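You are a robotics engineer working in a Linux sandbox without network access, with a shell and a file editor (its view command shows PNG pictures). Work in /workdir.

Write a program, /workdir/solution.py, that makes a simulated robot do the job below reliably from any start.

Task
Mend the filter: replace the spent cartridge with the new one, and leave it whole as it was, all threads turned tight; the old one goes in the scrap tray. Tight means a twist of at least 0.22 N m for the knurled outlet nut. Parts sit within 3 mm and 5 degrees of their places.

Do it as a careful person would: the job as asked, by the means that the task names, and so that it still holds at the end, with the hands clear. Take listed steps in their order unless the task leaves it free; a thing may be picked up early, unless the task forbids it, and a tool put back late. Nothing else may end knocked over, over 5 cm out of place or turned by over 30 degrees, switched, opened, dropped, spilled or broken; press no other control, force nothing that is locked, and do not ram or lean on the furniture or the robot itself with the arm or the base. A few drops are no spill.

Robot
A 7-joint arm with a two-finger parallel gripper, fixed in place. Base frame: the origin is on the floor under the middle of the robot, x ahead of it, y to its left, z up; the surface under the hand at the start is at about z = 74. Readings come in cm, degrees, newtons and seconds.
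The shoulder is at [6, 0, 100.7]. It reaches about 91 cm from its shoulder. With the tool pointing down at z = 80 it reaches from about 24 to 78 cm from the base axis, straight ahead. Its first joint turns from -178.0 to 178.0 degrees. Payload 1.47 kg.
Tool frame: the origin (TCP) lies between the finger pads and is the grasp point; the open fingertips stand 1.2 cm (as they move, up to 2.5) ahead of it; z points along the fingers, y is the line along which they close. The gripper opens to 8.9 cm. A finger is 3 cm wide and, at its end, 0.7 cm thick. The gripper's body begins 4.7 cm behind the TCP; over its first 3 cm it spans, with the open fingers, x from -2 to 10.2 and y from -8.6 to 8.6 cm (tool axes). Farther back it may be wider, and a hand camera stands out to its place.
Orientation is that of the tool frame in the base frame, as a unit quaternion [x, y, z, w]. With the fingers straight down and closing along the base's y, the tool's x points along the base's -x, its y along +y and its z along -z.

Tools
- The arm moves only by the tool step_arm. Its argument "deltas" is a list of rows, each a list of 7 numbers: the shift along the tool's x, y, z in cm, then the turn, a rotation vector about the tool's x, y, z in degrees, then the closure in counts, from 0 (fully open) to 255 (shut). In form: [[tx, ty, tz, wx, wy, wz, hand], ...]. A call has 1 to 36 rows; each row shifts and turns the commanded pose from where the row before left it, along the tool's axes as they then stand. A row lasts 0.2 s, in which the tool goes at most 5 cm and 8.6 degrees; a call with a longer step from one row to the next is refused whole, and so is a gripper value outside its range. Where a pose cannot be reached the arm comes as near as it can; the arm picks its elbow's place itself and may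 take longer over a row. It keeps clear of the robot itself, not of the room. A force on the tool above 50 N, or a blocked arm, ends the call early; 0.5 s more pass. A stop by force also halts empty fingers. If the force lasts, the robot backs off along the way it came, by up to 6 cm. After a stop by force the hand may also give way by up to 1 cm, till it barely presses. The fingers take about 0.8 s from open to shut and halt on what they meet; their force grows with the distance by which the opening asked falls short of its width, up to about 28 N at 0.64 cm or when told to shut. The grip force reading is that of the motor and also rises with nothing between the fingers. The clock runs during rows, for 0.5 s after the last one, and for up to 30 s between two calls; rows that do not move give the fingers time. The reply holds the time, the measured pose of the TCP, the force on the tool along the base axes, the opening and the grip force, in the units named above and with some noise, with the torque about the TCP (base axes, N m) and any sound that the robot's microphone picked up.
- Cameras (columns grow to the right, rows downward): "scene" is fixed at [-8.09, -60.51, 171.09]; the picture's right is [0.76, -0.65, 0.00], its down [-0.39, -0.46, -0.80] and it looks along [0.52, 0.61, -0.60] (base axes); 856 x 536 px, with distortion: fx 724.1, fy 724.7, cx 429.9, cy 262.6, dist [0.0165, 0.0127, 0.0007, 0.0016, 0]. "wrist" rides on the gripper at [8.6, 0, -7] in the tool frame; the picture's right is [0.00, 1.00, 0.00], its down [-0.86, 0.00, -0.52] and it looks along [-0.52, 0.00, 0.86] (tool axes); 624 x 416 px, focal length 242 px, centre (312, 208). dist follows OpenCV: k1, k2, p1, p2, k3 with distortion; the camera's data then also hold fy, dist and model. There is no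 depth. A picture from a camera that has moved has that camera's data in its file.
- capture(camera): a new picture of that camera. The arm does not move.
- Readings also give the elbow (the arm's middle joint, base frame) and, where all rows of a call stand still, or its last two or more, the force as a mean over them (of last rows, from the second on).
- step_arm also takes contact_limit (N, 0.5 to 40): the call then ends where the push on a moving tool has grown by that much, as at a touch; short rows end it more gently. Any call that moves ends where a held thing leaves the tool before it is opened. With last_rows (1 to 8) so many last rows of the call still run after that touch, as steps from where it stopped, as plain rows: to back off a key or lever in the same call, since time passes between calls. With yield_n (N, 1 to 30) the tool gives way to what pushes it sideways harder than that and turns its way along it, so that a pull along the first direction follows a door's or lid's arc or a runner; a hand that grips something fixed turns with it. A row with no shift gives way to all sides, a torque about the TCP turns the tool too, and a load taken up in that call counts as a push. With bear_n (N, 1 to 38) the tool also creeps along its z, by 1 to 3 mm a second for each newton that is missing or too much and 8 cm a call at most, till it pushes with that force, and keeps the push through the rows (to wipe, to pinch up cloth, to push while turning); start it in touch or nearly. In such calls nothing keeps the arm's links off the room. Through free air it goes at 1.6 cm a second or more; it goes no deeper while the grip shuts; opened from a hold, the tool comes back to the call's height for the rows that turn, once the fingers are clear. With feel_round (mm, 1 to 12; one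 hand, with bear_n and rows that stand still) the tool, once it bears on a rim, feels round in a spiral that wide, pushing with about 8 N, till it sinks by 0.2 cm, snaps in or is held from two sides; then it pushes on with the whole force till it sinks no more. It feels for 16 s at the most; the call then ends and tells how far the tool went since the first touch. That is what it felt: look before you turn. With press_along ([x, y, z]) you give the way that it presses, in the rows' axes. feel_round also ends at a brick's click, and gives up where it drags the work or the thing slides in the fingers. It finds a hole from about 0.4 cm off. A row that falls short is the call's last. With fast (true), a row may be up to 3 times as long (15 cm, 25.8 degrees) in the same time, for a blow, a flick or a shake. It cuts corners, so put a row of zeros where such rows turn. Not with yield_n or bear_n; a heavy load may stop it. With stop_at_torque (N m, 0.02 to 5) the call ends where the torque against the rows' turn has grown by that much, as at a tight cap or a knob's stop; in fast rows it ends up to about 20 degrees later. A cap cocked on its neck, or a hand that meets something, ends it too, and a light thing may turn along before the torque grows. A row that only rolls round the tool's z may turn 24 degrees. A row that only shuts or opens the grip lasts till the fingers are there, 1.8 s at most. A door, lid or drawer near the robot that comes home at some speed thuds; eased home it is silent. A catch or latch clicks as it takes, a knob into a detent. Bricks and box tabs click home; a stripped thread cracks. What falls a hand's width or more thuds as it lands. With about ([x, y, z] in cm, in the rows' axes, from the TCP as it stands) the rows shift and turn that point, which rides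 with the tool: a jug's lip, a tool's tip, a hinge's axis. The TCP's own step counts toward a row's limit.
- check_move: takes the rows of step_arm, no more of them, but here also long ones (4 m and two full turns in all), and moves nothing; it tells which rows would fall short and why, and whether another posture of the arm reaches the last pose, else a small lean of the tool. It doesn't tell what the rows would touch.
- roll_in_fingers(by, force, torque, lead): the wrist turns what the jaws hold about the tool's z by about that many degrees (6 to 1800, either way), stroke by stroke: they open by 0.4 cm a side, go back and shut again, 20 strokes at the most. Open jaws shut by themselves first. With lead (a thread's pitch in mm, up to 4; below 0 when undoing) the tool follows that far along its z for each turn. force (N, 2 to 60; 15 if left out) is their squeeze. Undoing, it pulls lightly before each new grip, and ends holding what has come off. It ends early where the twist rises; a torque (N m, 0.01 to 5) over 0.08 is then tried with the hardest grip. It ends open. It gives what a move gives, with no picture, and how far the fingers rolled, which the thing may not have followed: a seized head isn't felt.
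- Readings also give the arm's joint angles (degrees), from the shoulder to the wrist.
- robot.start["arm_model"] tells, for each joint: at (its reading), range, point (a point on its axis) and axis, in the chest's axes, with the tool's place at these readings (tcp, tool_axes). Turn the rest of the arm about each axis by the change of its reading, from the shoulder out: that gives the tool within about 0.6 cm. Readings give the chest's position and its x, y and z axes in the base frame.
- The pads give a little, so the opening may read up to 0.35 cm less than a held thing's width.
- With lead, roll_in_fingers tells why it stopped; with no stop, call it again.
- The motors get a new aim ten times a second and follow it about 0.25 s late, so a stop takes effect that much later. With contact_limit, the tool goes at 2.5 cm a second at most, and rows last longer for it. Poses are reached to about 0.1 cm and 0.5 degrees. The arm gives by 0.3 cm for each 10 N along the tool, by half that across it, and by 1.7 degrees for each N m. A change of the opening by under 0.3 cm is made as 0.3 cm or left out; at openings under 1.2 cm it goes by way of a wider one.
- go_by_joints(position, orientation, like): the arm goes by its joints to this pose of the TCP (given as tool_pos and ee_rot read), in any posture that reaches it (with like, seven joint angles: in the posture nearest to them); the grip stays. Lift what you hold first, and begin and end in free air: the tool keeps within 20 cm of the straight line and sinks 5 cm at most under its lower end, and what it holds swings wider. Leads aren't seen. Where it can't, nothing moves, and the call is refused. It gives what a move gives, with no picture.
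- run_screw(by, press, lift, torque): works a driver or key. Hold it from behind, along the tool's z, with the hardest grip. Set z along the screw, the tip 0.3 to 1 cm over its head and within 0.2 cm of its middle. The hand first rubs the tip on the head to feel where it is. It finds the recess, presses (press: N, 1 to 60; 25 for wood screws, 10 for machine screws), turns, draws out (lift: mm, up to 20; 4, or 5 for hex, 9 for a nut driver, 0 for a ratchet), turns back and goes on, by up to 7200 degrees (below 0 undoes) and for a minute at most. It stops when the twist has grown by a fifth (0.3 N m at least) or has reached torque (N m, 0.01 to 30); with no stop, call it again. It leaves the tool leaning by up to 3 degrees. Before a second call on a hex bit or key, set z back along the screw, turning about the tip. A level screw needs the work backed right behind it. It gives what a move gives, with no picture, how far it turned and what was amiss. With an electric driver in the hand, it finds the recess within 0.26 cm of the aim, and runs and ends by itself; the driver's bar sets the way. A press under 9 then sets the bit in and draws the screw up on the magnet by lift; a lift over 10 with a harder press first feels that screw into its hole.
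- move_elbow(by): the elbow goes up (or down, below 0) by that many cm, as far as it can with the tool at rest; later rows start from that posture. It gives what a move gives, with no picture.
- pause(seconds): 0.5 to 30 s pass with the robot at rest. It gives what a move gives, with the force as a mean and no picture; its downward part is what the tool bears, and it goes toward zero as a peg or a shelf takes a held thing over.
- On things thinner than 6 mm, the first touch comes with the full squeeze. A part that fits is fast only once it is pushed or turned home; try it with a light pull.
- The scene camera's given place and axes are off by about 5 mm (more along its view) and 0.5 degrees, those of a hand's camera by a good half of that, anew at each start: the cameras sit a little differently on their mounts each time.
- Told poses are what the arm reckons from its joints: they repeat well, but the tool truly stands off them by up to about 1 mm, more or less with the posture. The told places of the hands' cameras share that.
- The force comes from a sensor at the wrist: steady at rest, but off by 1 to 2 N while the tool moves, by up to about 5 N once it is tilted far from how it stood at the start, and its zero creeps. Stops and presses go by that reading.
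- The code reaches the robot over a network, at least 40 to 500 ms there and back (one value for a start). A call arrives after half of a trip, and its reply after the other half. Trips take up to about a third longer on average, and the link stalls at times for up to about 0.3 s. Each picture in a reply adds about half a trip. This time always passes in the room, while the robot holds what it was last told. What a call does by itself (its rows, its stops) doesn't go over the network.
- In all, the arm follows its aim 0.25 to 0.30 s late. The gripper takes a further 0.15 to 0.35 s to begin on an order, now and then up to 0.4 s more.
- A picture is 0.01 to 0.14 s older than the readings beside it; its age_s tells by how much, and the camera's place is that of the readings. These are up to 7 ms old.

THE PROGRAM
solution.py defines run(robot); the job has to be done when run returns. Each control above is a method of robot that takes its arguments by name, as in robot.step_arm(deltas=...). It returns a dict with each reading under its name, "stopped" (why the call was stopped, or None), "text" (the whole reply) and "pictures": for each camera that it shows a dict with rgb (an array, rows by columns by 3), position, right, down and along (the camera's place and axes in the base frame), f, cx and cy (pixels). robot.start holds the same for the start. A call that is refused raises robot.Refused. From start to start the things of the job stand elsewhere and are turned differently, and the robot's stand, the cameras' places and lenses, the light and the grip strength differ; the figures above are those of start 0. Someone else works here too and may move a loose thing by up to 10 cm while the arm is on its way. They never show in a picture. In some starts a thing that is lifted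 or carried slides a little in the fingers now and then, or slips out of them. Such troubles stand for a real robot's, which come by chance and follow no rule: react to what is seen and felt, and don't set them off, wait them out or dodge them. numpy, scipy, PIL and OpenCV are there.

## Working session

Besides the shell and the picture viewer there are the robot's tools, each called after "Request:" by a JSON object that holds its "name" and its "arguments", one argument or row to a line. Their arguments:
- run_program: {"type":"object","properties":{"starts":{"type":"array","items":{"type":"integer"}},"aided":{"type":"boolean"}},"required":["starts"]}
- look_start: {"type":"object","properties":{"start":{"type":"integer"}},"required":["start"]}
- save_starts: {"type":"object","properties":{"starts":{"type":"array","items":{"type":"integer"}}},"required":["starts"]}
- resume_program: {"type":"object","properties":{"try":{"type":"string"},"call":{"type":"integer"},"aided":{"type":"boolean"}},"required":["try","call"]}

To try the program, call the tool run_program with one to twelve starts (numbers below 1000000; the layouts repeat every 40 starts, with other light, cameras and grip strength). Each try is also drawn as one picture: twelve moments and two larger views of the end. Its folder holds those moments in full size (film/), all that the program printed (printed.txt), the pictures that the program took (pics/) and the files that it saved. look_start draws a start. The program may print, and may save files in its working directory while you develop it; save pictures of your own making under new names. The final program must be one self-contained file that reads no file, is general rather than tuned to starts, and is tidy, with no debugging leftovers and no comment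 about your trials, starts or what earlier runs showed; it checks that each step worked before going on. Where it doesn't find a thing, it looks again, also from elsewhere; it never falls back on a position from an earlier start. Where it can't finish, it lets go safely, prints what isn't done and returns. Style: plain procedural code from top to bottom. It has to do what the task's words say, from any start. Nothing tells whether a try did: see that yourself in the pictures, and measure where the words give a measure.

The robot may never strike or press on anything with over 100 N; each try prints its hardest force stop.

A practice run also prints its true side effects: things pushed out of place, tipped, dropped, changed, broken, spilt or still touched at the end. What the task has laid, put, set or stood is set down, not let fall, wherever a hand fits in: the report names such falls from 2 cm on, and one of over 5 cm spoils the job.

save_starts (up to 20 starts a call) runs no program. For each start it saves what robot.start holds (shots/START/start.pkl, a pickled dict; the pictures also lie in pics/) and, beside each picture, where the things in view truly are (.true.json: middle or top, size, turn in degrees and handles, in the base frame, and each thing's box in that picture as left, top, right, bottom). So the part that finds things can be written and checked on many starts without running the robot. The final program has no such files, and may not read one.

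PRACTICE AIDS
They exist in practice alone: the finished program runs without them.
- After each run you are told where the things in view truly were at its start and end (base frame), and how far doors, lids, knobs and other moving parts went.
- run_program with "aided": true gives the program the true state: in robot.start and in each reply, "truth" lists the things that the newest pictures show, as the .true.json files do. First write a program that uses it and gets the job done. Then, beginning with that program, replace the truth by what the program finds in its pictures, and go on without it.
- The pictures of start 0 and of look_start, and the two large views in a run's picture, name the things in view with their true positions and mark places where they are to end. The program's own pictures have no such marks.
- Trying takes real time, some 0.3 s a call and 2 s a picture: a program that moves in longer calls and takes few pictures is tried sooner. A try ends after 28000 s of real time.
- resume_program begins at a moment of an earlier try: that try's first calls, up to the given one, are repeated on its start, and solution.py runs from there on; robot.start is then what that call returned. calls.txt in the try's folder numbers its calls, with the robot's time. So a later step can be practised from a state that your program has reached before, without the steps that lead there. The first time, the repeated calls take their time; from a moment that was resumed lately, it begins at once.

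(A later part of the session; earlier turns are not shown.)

```bash
cd /workdir && sed -n 600,1325p solution.py
```

```text
            continue
        arm.aim = home
        break
    else:
        move(home)
        arm.reply = arm.robot.move_elbow(by=TABLE + 45 - arm.reply["elbow"][2])
    check_hold()


def travel_height(part):
    """The TCP's height at which the fingers, and a part in them, pass over the filter."""
    return ROD_TIP + (9.4 if part is HOUSING else 5.0 if NUT.on_rod else 4.4)


def rise():
    """Go straight up to the height for travel."""
    if arm.aim.point[2] < travel_height(arm.held):
        move(raised(arm.aim, travel_height(arm.held)), 1.5)


def withdraw():
    """Rise, draw back from the table and go home."""
    rise()
    move(home_pose(), 2.5)
    go_home()


def straighten():
    """Start from the home posture again if the elbow has wandered or the arm has wound itself up."""
    joints = np.abs(arm.reply["joint angles"])
    elbow_out = abs((arm.reply["elbow"] - at_height(SHOULDER, 0)) @ level(outward(tool_point()) + 90))
    if elbow_out < 19 or joints[1] > 85 or joints[::2].max() > 155 or twist_off(arm.aim) > 1.5:
        withdraw()


def photo(camera="wrist"):
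    picture = arm.robot.capture(camera=camera)["pictures"][camera]
    return prepare(picture, tool_turn() @ arm.camera_error if camera == "wrist" else 0.0)


def look_from(point, z, lean=LEAN):
    """A picture with the hand camera at a height over a point."""
    reach = np.clip(apart(point, SHOULDER), 40, 82)
    goal = pose(at_height(SHOULDER, z) + reach * level(outward(point)), outward(point), lean)
    rise()
    go(shifted(goal, -goal.turn @ CAMERA))
    return photo()


# ---------------------------------------------------------------- room for the hand

def surface(part, centre, axis):
    """Points all over a part."""
    heights = np.linspace(-part.height / 2, part.height / 2, int(part.height / 1.5) + 2)
    return np.concatenate([rim(centre + height * axis, axis, part.radius) for height in heights])


def obstacles(but):
    """Points on all that stands on the table, but for one part."""
    points = [at_height(bench.rod, z) + COMPASS * (3.6 if z < TABLE + 3 else 2.8 if z < stack_top() else 0.6)
              for z in np.arange(TABLE + 1, ROD_TIP + 1.5, 1.0)]
    points += [bench.back + z * (UP + 0.55 * bench.ahead) for z in range(0, 28, 2)]
    points += [surface(part, part.centre, part.axis) for part in PARTS
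               if part is not but and part.centre is not None and not part.on_rod]
    along, across = 7.0 * level(bench.tray.heading), 5.5 * level(bench.tray.heading + 90)
    edge = np.linspace(-1, 1, 13)[:, None]
    for side in (-1, 1):
        for z in (1.0, 2.6):
            points += [bench.tray.middle + z * UP + edge * along + side * across,
                       bench.tray.middle + z * UP + edge * across + side * along]
    return np.concatenate(points)


def room(poses, gap, points):
    """The least distance between the points and the hand, with the space in its jaws, at any of these poses."""
    tip, half = fingertips(gap), gap / 2
    boxes = np.array([[-1.5, 1.5, 0.0, half + 1.1, tip - 1.8, tip],  # x, |y| and z in the tool frame
                      [-1.5, 1.5, 0.0, half + 2.0, -1.5, tip - 1.8],
                      [-1.5, 1.5, 0.0, half + 4.0, -4.7, -1.5],
                      [-2.0, 2.5, 0.0, 7.5, -7.7, -4.7],
                      [2.5, 10.6, 0.0, 3.0, -11.0, -5.5],
                      [-6.0, 5.0, 0.0, 5.5, -34.0, -9.0]])
    least = np.inf
    for one in poses:
        local = (points - one.point) @ one.turn
        local[:, 1] = np.abs(local[:, 1])
        outside = np.maximum(boxes[:, None, 0::2] - local, local - boxes[:, None, 1::2])
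        least = min(least, np.linalg.norm(np.maximum(outside, 0), axis=2).min())
    return least


def opening(part):
    return 2 * part.radius + 1.6


def grasp_pose(part, centre, axis, heading, lean, along=0.0):
    """The tool's pose for holding a part, the fingers just off what it rests on.

    A part that lies is held so far along its axis from its middle.
    """
    sin, cos = abs(np.sin(np.radians(lean))), np.cos(np.radians(lean))
    fingers = 2.4 * cos + 1.5 * sin + 0.25
    floor = centre[2] - hang(part, axis)
    if abs(axis[2]) < 0.9:
        return pose(at_height(centre + along * axis, floor + max(fingers, part.radius + 0.3)), heading, lean)
    height = {"housing": 8.0 + 0.7 * (lean < 30), "new cartridge": 3.2, "spent cartridge": 3.2}.get(part.name, 0)
    return pose(at_height(centre, floor + max(height, fingers)) - 0.7 * lean / LEAN * level(heading), heading, lean)


def working_lean(part):
    return 0 if part is NUT else LEAN


def standing_choices(part):
    """Ways to grasp a part that stands; one that stands on its head is to be laid down."""
    if part.axis[2] < 0:
        return [(turn * side, lean, -30, 0) for lean in (55, 40) for turn in range(0, 91, 15) for side in (1, -1)]
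    choices = [(turn, working_lean(part), working_lean(part), 0) for turn in (0, 20, -20, 40, -40, 60, -60)]
    return choices + [(turn * side, lean, lean, 0) for turn in range(0, 151, 15) for side in (1, -1)
                      for lean in (25, 0, LEAN)]


def lying_choices(part):
    """Ways to grasp a part that lies.

    First come those from which it can be turned till it stands or will drop onto its foot. The others
    only get it to a better place: they may hold it askew, by its ends or elsewhere along it.
    """
    def turn_to(heading):
        return (heading - outward(part.centre) + 180) % 360 - 180

    along, most = {"housing": 2.9, "outlet nut": -0.45}.get(part.name, 0), 75 if part is HOUSING else 57
    choices = []
    for top, forward, lean in product((part.axis, -part.axis)[:1 + part.two_way], (1, -1), (-30, -15, 0, 20, 40, 55)):
        turn, upright = turn_to(heading_of(top * forward)), lean + forward * np.degrees(np.arccos(top[2]))
        final = np.clip(upright, -30, most)
        if abs(upright - final) <= (15 if part.height > 3 else 35):
            choices.append((abs(upright - final) + abs(turn) / 10, turn, lean, final, along))
    if part is HOUSING:
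        grips = product((0, 25, -25), (along, 0, -along))
    else:
        grips = [(0, along), (90, 0), (0, 0.8), (0, -0.8), (25, 0), (-25, 0), (65, 0), (-65, 0)]
    for (rank, (skew, along)), back, lean in product(enumerate(grips, 1), (0, 180), (0, 20, 40, 55)):
        turn = turn_to(heading_of(part.axis) + skew + back)
        choices.append((100 * rank + lean + abs(turn) / 10, turn, lean, None, along))
    return [choice[1:] for choice in sorted(choices, key=lambda choice: choice[0]) if abs(choice[1]) < 150]


def plan_grasp(part):
    """The way down to a loose part and the lean at which to let it go (None: it stays lying).

    The more often the part has been missed, the more of the first ways are passed over.
    """
    points, plans = obstacles(part), []
    choices = standing_choices(part) if abs(part.axis[2]) > 0.9 else lying_choices(part)
    for (margin, narrower), (turn, lean, final, along) in product(((0.7, 0.0), (0.1, 0.7)), choices):
        grasp = grasp_pose(part, part.centre, part.axis, outward(part.centre) + turn, lean, along)
        askew = abs(part.axis @ level(grasp.heading) * (part.axis @ level(grasp.heading + 90)))
        gap = opening(part) - narrower + 4.6 * askew
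        high = raised(grasp, travel_height(part))
        for path in ([high], [pose(high.point, outward(high.point), 30), shifted(grasp, 8 * UP)]):
            poses = [p for a, b in zip(path, path[1:] + [grasp]) for p in way(a, b, 1.5)]
            if room(poses, gap, points) > margin and reachable(path + [grasp]):
                plans.append(SimpleNamespace(path=path, grasp=grasp, gap=gap, along=along, final=final))
                if len(plans) > 2 * max(0, part.misses - 2):
                    return plans[-1]
    if not plans:
        raise Mishap(f"there is no room to grasp the {part.name}")
    return plans[part.misses % len(plans)]


def work_poses(but):
    """The hand's poses at the filter, the tray and the loose parts, which are to stay free."""
    places = [(NEW, at_height(bench.rod, NEW.seat + 1.8)), (SPENT, bench.tray.middle + 1.8 * UP)]
    places += [(part, part.centre) for part in PARTS
               if part is not but and part.centre is not None and not part.on_rod]
    return [grasp_pose(part, centre, UP, outward(centre), LEAN) for part, centre in places]


def free_spot(part, lean, lying=False):
    """The nearest place where a part can be set down clear of all else."""
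    spots = grid(at_height(bench.rod, TABLE), 40, 2).reshape(-1, 3)
    reach = apart(spots, SHOULDER)
    spots = spots[(reach > 43) & (reach < (53 if lying or lean < 0 else 66)) & on_table(spots + 8 * bench.ahead)]
    spots = spots[on_table(spots - 12 * bench.ahead) & bare_table(spots)]
    points, others = obstacles(part), work_poses(part)
    standing = np.concatenate([points[points[:, 2] < TABLE + 4], np.reshape(bench.taken, (-1, 3))])
    space = apart(spots[:, None], standing).min(1)
    cost = apart(spots, bench.rod) + 3 * np.maximum(0, (12 if part is HOUSING or lying else 9) - space)
    for spot in spots[np.argsort(cost)][space[np.argsort(cost)] > 5]:
        centre = spot + UP * part.height / 2
        poses = [grasp_pose(part, centre, UP, outward(spot), one) for one in (lean, working_lean(part))]
        poses = [shifted(one, UP * z) for one in poses for z in (0, 3, 6)]
        if room(poses, opening(part), points) > 2 and room(others, 6, surface(part, centre, UP)) > 2.5:
            return spot
    raise Stuck(f"there is no room on the table for the {part.name}")


# ---------------------------------------------------------------- finding things

def seat_centre(part):
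    return at_height(bench.rod, part.seat + part.height / 2)


def set_rod(point):
    bench.rod = at_height(point, ROD_TIP)
    bench.ahead, bench.left = level(outward(point)), level(outward(point) + 90)


def filter_guesses():
    """Places where the filter may stand: from the first pictures, then from a look round."""
    found = [entry for picture in arm.robot.start["pictures"].values() for entry in see_plates(prepare(picture))]
    yield from (middle for _, middle in sorted(found, key=lambda entry: -entry[0]))
    first = outward(tool_point())
    for turn in (0, 40, -40):
        set_rod(at_height(SHOULDER, 0) + 60 * level(first + turn))
        go_home()
        found = see_plates(photo()) + see_plates(photo("scene"))
        yield from (middle for _, middle in sorted(found, key=lambda entry: -entry[0]))


def find_filter():
    """Find the filter's axis by its nut, and what stands behind it."""
    for guess in filter_guesses():
        set_rod(guess)
        go_home()
        view = look_from(guess, TABLE + 38)
        nut = see_upright(view, NUT, seat_centre(NUT), 5)
        if nut.score > 0.6:
            set_rod(nut.centre)
            bench.back = see_back(view)
            return
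    raise Stuck("the filter was not found")


def calibrate():
    """Find the nut's axis from two opposite sides, and from that the hand camera's true place."""
    view = look_from(bench.rod, travel_height(None) + 11.1)
    above, turn = see_upright(view, NUT, seat_centre(NUT), 1, 0.8), tool_turn()
    sides = []
    for side in (90, -90):
        go(pose(at_height(above.centre, travel_height(None)), outward(bench.rod), 0))
        go(pose(arm.aim.point, outward(bench.rod) + side, 0))
        sides.append(see_upright(photo(), NUT, at_height(above.centre, seat_centre(NUT)[2]), 1.2))
    if above.score < 0.6 or min(side.score for side in sides) < 0.4:
        raise Mishap("the nut was not seen clearly")
    set_rod((sides[0].centre + sides[1].centre) / 2)
    arm.camera_error = arm.camera_error + turn.T @ (seat_centre(NUT) - above.centre)


def survey():
    """Pictures of the table from one place after another."""
    straighten()
    set_gap(8.9)
    for back, aside in ((14, 0), (14, 22), (14, -22), (30, 0), (0, 14), (0, -14), (4, 40), (4, -40)):
        yield look_from(bench.rod - back * bench.ahead + aside * bench.left, TABLE + 40, 38)
    yield photo("scene")


def find_tray():
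    """Find the tray: where it last was, or else anywhere."""
    if bench.tray:
        tray = see_tray(look_from(bench.tray.middle - 13 * level(outward(bench.tray.middle)), TABLE + 33), bench.rod)
        if tray:
            bench.tray = tray
            return
    for view in [photo("scene")] if arm.held else survey():
        tray = see_tray(view, bench.rod)
        if tray:
            bench.tray = tray
            return
    raise Mishap("the scrap tray was not found")


def see_on_rod(view, part):
    """The part's middle if it is on the rod, in its seat or stuck above it, else None."""
    seat = seat_centre(part)
    doubt = {"outlet nut": 0.5, "housing": 0.6, "pleated ring": 0.9}.get(part.name, 1.5)  # of the height as seen
    play = 1.0 if part is HOUSING else 0.45
    for lift in np.arange(0.2, ROD_TIP - part.seat + 0.7, 1.4):
        fit = see_upright(view, part, seat + lift * UP, 0.4, 0.7)
        over = fit.centre[2] - seat[2]
        if fit.score < (0.72 if part is HOUSING or lift > 2 else 0.55) or apart(fit.centre, bench.rod) > play:
            continue
        if over > -0.4:
            return seat + UP * (over - 0.3) * (over > doubt)
        if fit.score > 0.72:  # what lies under the seat is in plain sight
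            break
    return None


def closed_end_match(view, centre, axis):
    """How clearly the housing's hole shows at that end of its axis."""
    end = describe("hole", 0.57, 0.02, 0, [], rims=[])
    if abs(axis[2]) > 0.5:
        return max(edge_match(view, end, grid(centre + 5.0 * axis, 0.1, 0.05).reshape(-1, 3), np.tile(UP, (25, 1))))
    row = centre + np.array([-1.2, -0.3, 0, 0.3, 1.2])[:, None] * np.cross(axis, UP)
    line = row + np.arange(4.3, 5.6, 0.1)[:, None, None] * axis
    light = pick(view.tone, project(view, line))[..., 2]
    return np.max(light[:, [0, 4]].min(1) - light[:, 1:4].mean(1))


def look_closely(part, place, reach):
    """Look for a loose part from over a place; notes its pose and gives True if it is there."""
    others = [other.centre for other in PARTS if other is not part and other.centre is not None and not other.on_rod]
    for _ in range(3):
        view = look_from(place, travel_height(None) + 11.1)
        fit = see_loose(view, part, place, reach, others)
        if not fit or fit.score < 0.45:
            return False
        if apart(fit.centre, place) < 2.5:
            break
        place, reach = fit.centre, 3
    if fit.score < 0.6:
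        return False
    if part is HOUSING:
        fit.axis = max(fit.axis, -fit.axis, key=lambda axis: closed_end_match(view, fit.centre, axis))
    part.centre, part.axis, part.on_rod = fit.centre, fit.axis, False
    part.flat = fit.support > 0.8 or bare_table(fit.centre)
    return True


def locate(part):
    """Find a part again: on the rod, near its last place or anywhere on the table."""
    straighten()
    set_gap(8.9)
    if part.on_rod or (part.centre is not None and apart(part.centre, bench.rod) < 4):
        centre = see_on_rod(look_from(bench.rod, travel_height(None) + 11.1), part)
        if centre is not None:
            part.centre, part.axis, part.on_rod = centre, UP, True
            return
    part.on_rod = False
    if part.centre is not None and look_closely(part, part.centre, 12):
        return
    others = [other.centre for other in PARTS if other is not part and other.centre is not None]
    doubtful = []
    for view in survey():
        fit = see_loose(view, part, bench.rod - 8 * bench.ahead, 62, others)
        if fit and fit.score * fit.alone > 0.5:
            if look_closely(part, fit.centre, 3):
                return
            others.append(fit.centre)
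        elif fit:
            doubtful.append(fit)
    places = [fit.centre for fit in sorted(doubtful, key=lambda fit: -fit.score * (0.3 + fit.alone))[:4]]
    for place in places + list(bench.rod + 6 * COMPASS[::4]) + [bench.tray.middle]:
        if look_closely(part, place, 6):
            return
    part.centre = bench.rod
    raise Mishap(f"the {part.name} was not found")


# ---------------------------------------------------------------- handling parts

def close_on(part):
    """Grip a part that stands between the fingers, and let the tool give way to its side push."""
    unloaded = force()
    by_its_ends = abs(part.axis[2]) < 0.9 and part is not HOUSING
    for width in (2 * part.radius, part.height)[:1 + by_its_ends]:
        set_gap(width - (0.5 if part is NUT else 0.33))
        if arm.reply["finger_force"] >= 5:
            break
    if arm.reply["finger_force"] < 5 or abs(arm.reply["finger_gap"] - width) > 0.45:
        raise Mishap(f"the fingers did not close on the {part.name} as they should")
    arm.held, part.fallen = part, False
    arm.offset = tool_turn().T @ (part.centre - tool_point())
    arm.offset[1] = 0
    arm.spindle = tool_turn().T @ part.axis
    for _ in range(3):
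        push = at_height(force() - unloaded, 0)
        if np.linalg.norm(push) < 2.5:
            break
        move(shifted(arm.aim, np.clip(0.014 * push, -0.15, 0.15)))


def see_held():
    """Measure how the upright part sits in the fingers; gives the picture and how far it has slid."""
    part, view = arm.held, photo()
    expected = tool_point() + tool_turn() @ arm.offset
    fit = see_upright(view, part, expected, 0.6)
    free = see_upright(view, part, expected, 0.6, 0.5)
    if free.score < 0.6:
        free = see_upright(view, part, expected - 1.2 * UP, 1.4, 1.8)
    if abs(free.centre[2] - expected[2]) > 0.45 and free.score > fit.score:
        fit = free
    if fit.score < 0.45:
        return view, np.inf
    arm.offset = tool_turn().T @ (fit.centre - tool_point())
    return view, np.linalg.norm(fit.centre - expected)


def foot_height():
    """The height of the held part's lowest point."""
    return (tool_point() + tool_turn() @ arm.offset)[2] - hang(arm.held, tool_turn() @ arm.spindle)


def lower_to(z, step, touch):
    """Lower the held part till its foot is at a height; True if nothing was touched."""
    return foot_height() <= z or move(shifted(arm.aim, UP * (z - foot_height())), step, touch)


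def let_go():
    """Open the fingers where they are, note where the part is left and rise clear of it."""
    part, arm.held = arm.held, None
    part.centre, part.axis = tool_point() + tool_turn() @ arm.offset, tool_turn() @ arm.spindle
    set_gap(opening(part))
    move(shifted(arm.aim, 4 * UP), 1.0)


def pick_up(part):
    """Grasp a loose part and lift it; gives the lean at which to let it go."""
    part.misses += 1
    plan = plan_grasp(part)
    set_gap(plan.gap)
    for stop in plan.path:
        go(stop)
    go(shifted(plan.grasp, (5 if part is HOUSING else 3.5) * UP))
    fit = see_loose(photo(), part, part.centre, 1.5)
    seen = fit and fit.score > 0.5
    if seen and abs(fit.axis @ part.axis) > 0.97:
        part.centre, part.axis = fit.centre, fit.axis * np.sign(fit.axis @ part.axis)
    elif part.misses < 2 and not (seen and apart(fit.centre, part.centre) < 1.2):
        raise Mishap(f"the {part.name} is not where it was")
    grasp = grasp_pose(part, part.centre, part.axis, plan.grasp.heading, plan.grasp.lean, plan.along)
    go(raised(grasp, arm.aim.point[2]))
    if not move(grasp, 0.4, 5) and arm.aim.point[2] > grasp.point[2] + 0.6:
        raise Mishap(f"the fingers met something over the {part.name}")
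    close_on(part)
    part.misses = 0
    for stop in plan.path[::-1]:
        go(shifted(stop, at_height(grasp.point - plan.grasp.point, 0)), 2.0)
    return plan.final


def draw_off(part):
    """Grasp the top part on the rod and lift it off."""
    grasp = grasp_pose(part, part.centre, UP, outward(bench.rod), LEAN)
    set_gap(opening(part))
    go(raised(grasp, travel_height(None)))
    if not move(grasp, 0.6, 5) and arm.aim.point[2] > grasp.point[2] + 0.4:
        raise Mishap(f"the fingers met something over the {part.name}")
    settle(grasp.point)
    close_on(part)
    part.on_rod = False
    lift_clear()


def lift_clear():
    """Lift the held part till its foot is seen to be over the rod's end."""
    for _ in range(8):
        short = ROD_TIP + 1.3 - foot_height()
        if short > 0.3:
            unloaded = force()
            if not move(shifted(arm.aim, short * UP), 0.5, 12):
                move(shifted(arm.aim, np.clip(0.014 * (force() - unloaded), -0.15, 0.15)))
        elif see_held()[1] == np.inf:
            go(shifted(arm.aim, 3 * UP), 1.0)
            return
        elif foot_height() > ROD_TIP + 0.8:
            return
    raise Mishap(f"the {arm.held.name} does not come off the rod")


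def set_down(spot, heading, lean):
    """Carry the held part over a spot, lower it till it touches and let it go."""
    goal = pose(at_height(spot, max(arm.aim.point[2], travel_height(arm.held))), heading, lean)
    goal = shifted(goal, -at_height(goal.turn @ arm.offset, 0))
    go(goal, 2.0)
    if (goal.turn @ arm.spindle)[2] > 0.99 and lean == working_lean(arm.held):
        see_held()
    floor = floor_at(spot)
    if not lower_to(floor + 4.0, 1.0, 5) or (not lower_to(floor + 0.8, 0.3, 4) and foot_height() > floor + 2.0):
        bench.taken.append(spot)
        raise Mishap("something is in the way at the place")
    lower_to(floor - 1.0, 0.12, 3)
    let_go()


def park(lean):
    """Set the held part down on a free spot; with no lean it stays lying, its top turned outward."""
    part = arm.held
    spot = free_spot(part, arm.aim.lean if lean is None else lean, lean is None)
    heading = outward(spot)
    if lean is None:
        lean = np.clip(np.degrees(np.arcsin(arm.spindle[2] * np.sign(arm.spindle[0]))), -30, 57)
        heading += 0 if part.two_way or arm.spindle[0] > 0 else np.copysign(140, arm.aim.heading - heading)
    set_down(spot, heading, lean)


def centre_over_rod():
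    """Bring the held part's hole over the rod's end. False if the part sits badly in the fingers."""
    part = arm.held
    goal = pose(at_height(bench.rod, arm.aim.point[2]), outward(bench.rod), working_lean(part))
    go(shifted(goal, -at_height(goal.turn @ arm.offset, 0)), 2.0)
    view, slid = see_held()
    if slid > 0.6:
        return False
    target = bench.rod
    if part is not NUT:
        end = see_upright(view, ROD_END, bench.rod, 0.25)
        if end.score > 0.75 and apart(end.centre, bench.rod) < 0.3:
            target = end.centre
    settle(target - tool_turn() @ arm.offset)
    return True


def give_way(unloaded, count):
    """After a catch: press lightly, then rise and step the way that the push points, or else try round."""
    move(shifted(arm.aim, -0.1 * UP))
    push = at_height(force() - unloaded, 0)
    if np.linalg.norm(push) > 1.5:
        aside = 0.08 * push / np.linalg.norm(push)
    else:
        aside = (0.08 + 0.025 * count) * level(137 * count)
    move(shifted(arm.aim, 0.35 * UP))
    move(shifted(arm.aim, aside))


def thread_on(part):
    """Lower the held part down the rod to its seat, giving way where it rubs or catches."""
    unloaded, catches = force(), 0
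    for z, step, touch in ((ROD_TIP - 0.8, 0.12, 4), (part.seat + 1.3, 0.25, 8), (part.seat - 0.9, 0.1, 6)):
        while not lower_to(z, step, touch) and foot_height() > part.seat + 0.75:
            catches += 1
            if catches > 12:
                raise Mishap(f"the {part.name} does not go down the rod")
            give_way(unloaded, catches)
    let_go()
    part.on_rod = True


# ---------------------------------------------------------------- the nut

def hand_round_nut():
    """Set the open fingers round the nut on the rod, pointing straight down."""
    goal = pose(NUT.centre + 1.55 * UP, outward(bench.rod), 0)
    set_gap(opening(NUT))
    go(raised(goal, travel_height(None)))
    if not move(goal, 0.4, 5):
        raise Mishap("the fingers met something over the nut")
    settle(goal.point)


def roll(**options):
    """Turn the nut stroke by stroke; gives why that stopped."""
    arm.reply = arm.robot.roll_in_fingers(**options)
    take_up_pose()
    return arm.reply["stopped"] or ""


def unscrew_nut():
    """Turn the nut off the rod and lift it clear."""
    hand_round_nut()
    for by, squeeze in [(-120, 40)] + [(-1800, 20)] * 5:
        if "come off" in roll(by=by, force=squeeze, torque=1.0, lead=-1.5):
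            break
    else:
        raise Mishap("the nut does not come off")
    NUT.centre = at_height(bench.rod, tool_point()[2] - 1.8)
    close_on(NUT)
    NUT.on_rod = False
    lift_clear()
    withdraw()


def screw_nut_on():
    """Set the held nut on the rod's end and turn it down."""
    if lower_to(ROD_TIP - 0.7, 0.1, 3):
        raise Mishap("the nut did not meet the rod")
    arm.held, NUT.on_rod, NUT.centre = None, True, bench.rod
    turn_nut_down()


def turn_nut_down():
    """Turn the nut that is between the fingers till its twist rises, and rise clear of it."""
    for _ in range(3):
        if "twist" in roll(by=900, force=15, torque=TIGHT, lead=1.5):
            break
    set_gap(opening(NUT))
    withdraw()


def nut_twist():
    """Turn the seated nut on in small steps with a firm grip; gives the greatest twist that it bore."""
    hand_round_nut()
    unloaded, twist = arm.reply["moment"][2], 0.0
    set_gap(2.2)
    for _ in range(30):
        move(pose(arm.aim.point, arm.aim.heading - 0.6, 0))
        twist = max(twist, arm.reply["moment"][2] - unloaded)
        if twist > TIGHT:
            break
    set_gap(opening(NUT))
    rise()
    return twist


# ---------------------------------------------------------------- the job

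def free_hand():
    """Set down what is held and get the hand clear."""
    for _ in range(3):
        try:
            if arm.held:
                rise()
                park(arm.aim.lean)
            set_gap(max(arm.reply["finger_gap"], 5.7))
            rise()
            return
        except Mishap as mishap:
            print(mishap)
    raise Stuck("the hand does not get clear")


def insist(step, *arguments):
    """Repeat a step till it reports that its work is done."""
    for _ in range(14):
        try:
            if step(*arguments) is not False:
                return
        except Mishap as mishap:
            print(f"{mishap}; looking again")
            free_hand()
    raise Stuck("a step keeps going wrong")


def take(part):
    """Take a part from where it was found; gives the lean at which to let it go."""
    if not part.on_rod:
        return pick_up(part)
    if part is NUT:
        unscrew_nut()
    else:
        draw_off(part)
    return working_lean(part)


def put_aside(part):
    """Get a part to stand on the table, out of the hand's way."""
    locate(part)
    if not part.on_rod and part.axis[2] > 0.5 and room(work_poses(part), 6, surface(part, part.centre, UP)) > 1:
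        return True
    park(take(part))
    return False


def put_in_tray(part):
    """Get a part into the scrap tray; one that has fallen into it is set down anew if it can be grasped."""
    find_tray()
    locate(part)
    if not part.on_rod and within(part.centre, bench.tray, 6.0, 4.5) and (not part.fallen or part.misses > 2):
        return True
    lean = take(part)
    if lean != LEAN:
        park(lean)
    else:
        find_tray()
        set_down(bench.tray.middle, outward(bench.tray.middle), LEAN)
    return False


def put_on_rod(part):
    """Get a part into its seat on the rod."""
    locate(part)
    if part.on_rod and part.centre[2] < seat_centre(part)[2] + 0.1:
        return True
    if part is NUT and part.on_rod:
        hand_round_nut()
        turn_nut_down()
        return False
    ready = part.on_rod or (part.axis[2] > 0.5 and part.flat)
    lean = take(part)
    if not (ready and lean == working_lean(part) and centre_over_rod()):
        park(lean)
    elif part is NUT:
        screw_nut_on()
    else:
        thread_on(part)
    return False


def tighten():
    """Make sure that the nut is tight."""
    NUT.centre = seat_centre(NUT)
    twist = nut_twist()
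    print(f"the nut bears a twist of {twist:.2f} N m")
    if twist < TIGHT - 0.05:
        hand_round_nut()
        turn_nut_down()
        return False
    return True


def give_up():
    """Lower what is held onto whatever is under it, let it go and take the hand up."""
    try:
        if arm.held:
            lower_to(TABLE - 1.0, 0.3, 4)
            let_go()
    except Mishap as mishap:
        print(mishap)
    set_gap(8.9)
    rise()


def run(robot):
    arm.robot, arm.reply, arm.held, arm.closure, arm.camera_error = robot, robot.start, None, 0, np.zeros(3)
    arm.aim = pose(tool_point(), 0, 0)
    take_up_pose()
    bench.tray, bench.back, bench.taken = None, np.zeros((0, 3)), []
    for part in PARTS:
        part.centre, part.axis, part.on_rod = None, UP, part is not NEW
    steps = [("find the filter", find_filter), ("find the tray", find_tray), ("find the nut's axis", calibrate),
             ("find the new cartridge", locate, NEW)]
    steps += [(f"take off the {part.name}", put_aside, part) for part in (NUT, HOUSING, PLEATED, MINERAL, MESH)]
    steps += [("put the spent cartridge in the tray", put_in_tray, SPENT)]
    steps += [(f"fit the {part.name}", put_on_rod, part) for part in (NEW, MESH, MINERAL, PLEATED, HOUSING, NUT)]
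    steps += [("tighten the nut", tighten), ("check the tray", put_in_tray, SPENT), ("take the hand away", withdraw)]
    try:
        while steps:
            insist(*steps[0][1:])
            steps.pop(0)
        print("the filter is mended")
    except (Stuck, robot.Refused) as reason:
        print(f"stopped: {reason}; not done:", ", ".join(step[0] for step in steps))
        give_up()
```

View /workdir/dev/housing_check.png

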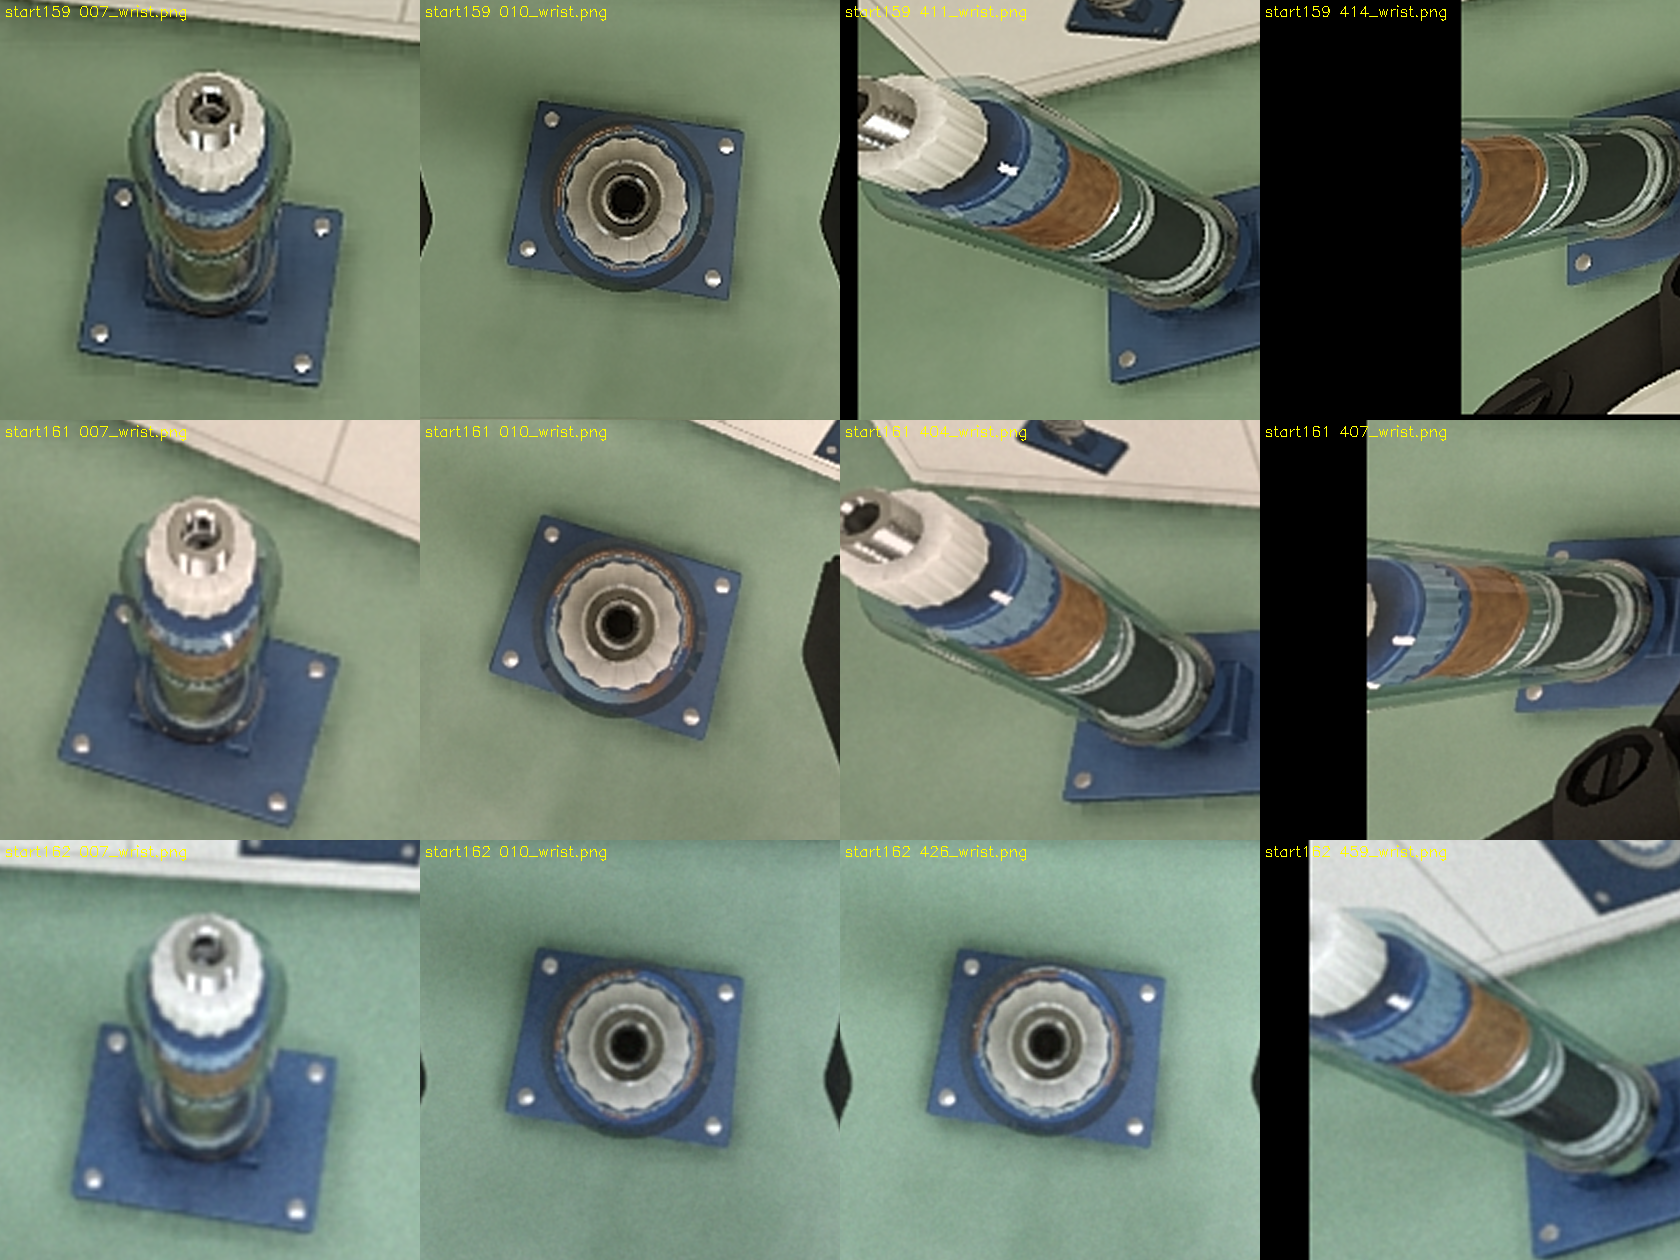

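```bash
cd /workdir && cat > /tmp/s.py <<'E'
import re,sys
for r in sys.argv[1:]:
    print(r)
    for l in open(f'runs/{r}/calls.txt').read().splitlines()[118:175]: print('  ',l[:150])
E
python3 /tmp/s.py 022_start159 | head -70; grep -h "" runs/021_start*/printed.txt | sort | uniq -c | sort -rn | head -20; grep -c "slipped" runs/02[12]_start*/printed.txt
```

```text
022_start159
   119 449.7 s step_arm
   120 450.7 s step_arm
   121 451.0 s capture
   122 453.4 s step_arm
   123 455.7 s step_arm
   124 456.0 s capture
   125 458.4 s step_arm
   126 459.4 s step_arm
   127 463.6 s step_arm
   128 464.6 s step_arm
   129 467.0 s step_arm
   130 471.2 s step_arm
   131 471.4 s capture
   132 475.2 s step_arm
   133 476.2 s step_arm
   134 476.4 s capture
   135 482.6 s step_arm
   136 485.6 s step_arm
   137 488.2 s step_arm
   138 490.6 s step_arm
   139 492.1 s step_arm
   140 494.4 s step_arm
   141 496.9 s step_arm
   142 497.9 s step_arm
   143 498.1 s capture
   144 500.8 s step_arm
   145 501.0 s capture
   146 502.8 s step_arm
   147 505.4 s step_arm
   148 505.7 s capture
   149 508.1 s step_arm
   150 509.1 s step_arm
   151 514.5 s step_arm
   152 515.4 s step_arm
   153 516.5 s step_arm
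   154 517.4 s step_arm
   155 518.4 s step_arm
   156 520.7 s step_arm
   157 526.4 s step_arm
   158 526.6 s capture
   159 529.6 s step_arm
   160 529.9 s capture
   161 532.4 s step_arm
   162 532.6 s capture
   163 539.5 s step_arm
   164 542.5 s step_arm
   165 545.4 s step_arm
   166 547.4 s step_arm
   167 549.0 s step_arm
   168 551.5 s step_arm
   169 553.3 s step_arm
   170 553.6 s capture
   171 556.4 s step_arm
   172 557.7 s go_by_joints
   173 559.9 s step_arm
   174 562.4 s step_arm
   175 562.7 s capture
     12 the filter is mended
      2 the nut bears a twist of 0.38 N m
      2 the nut bears a twist of 0.37 N m
      2 the nut bears a twist of 0.35 N m
      2 the nut bears a twist of 0.34 N m
      1 the spent cartridge slipped out; looking again
      1 the nut bears a twist of 0.61 N m
      1 the nut bears a twist of 0.45 N m
      1 the nut bears a twist of 0.39 N m
      1 the nut bears a twist of 0.36 N m
      1 the mineral ring slipped out; looking again
      1 the mesh ring slipped out; looking again
runs/021_start132/printed.txt:0
runs/021_start133/printed.txt:0
runs/021_start134/printed.txt:0
runs/021_start135/printed.txt:2
runs/021_start136/printed.txt:0
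runs/021_start138/printed.txt:0
runs/021_start139/printed.txt:0
runs/021_start142/printed.txt:0
runs/021_start143/printed.txt:1
runs/021_start144/printed.txt:0
runs/021_start146/printed.txt:0
runs/021_start148/printed.txt:0
runs/022_start149/printed.txt:1
runs/022_start151/printed.txt:0
runs/022_start153/printed.txt:1
runs/022_start155/printed.txt:0
runs/022_start156/printed.txt:0
runs/022_start157/printed.txt:0
runs/022_start158/printed.txt:1
runs/022_start159/printed.txt:0
runs/022_start160/printed.txt:0
runs/022_start161/printed.txt:0
runs/022_start162/printed.txt:2
runs/022_start163/printed.txt:2
```

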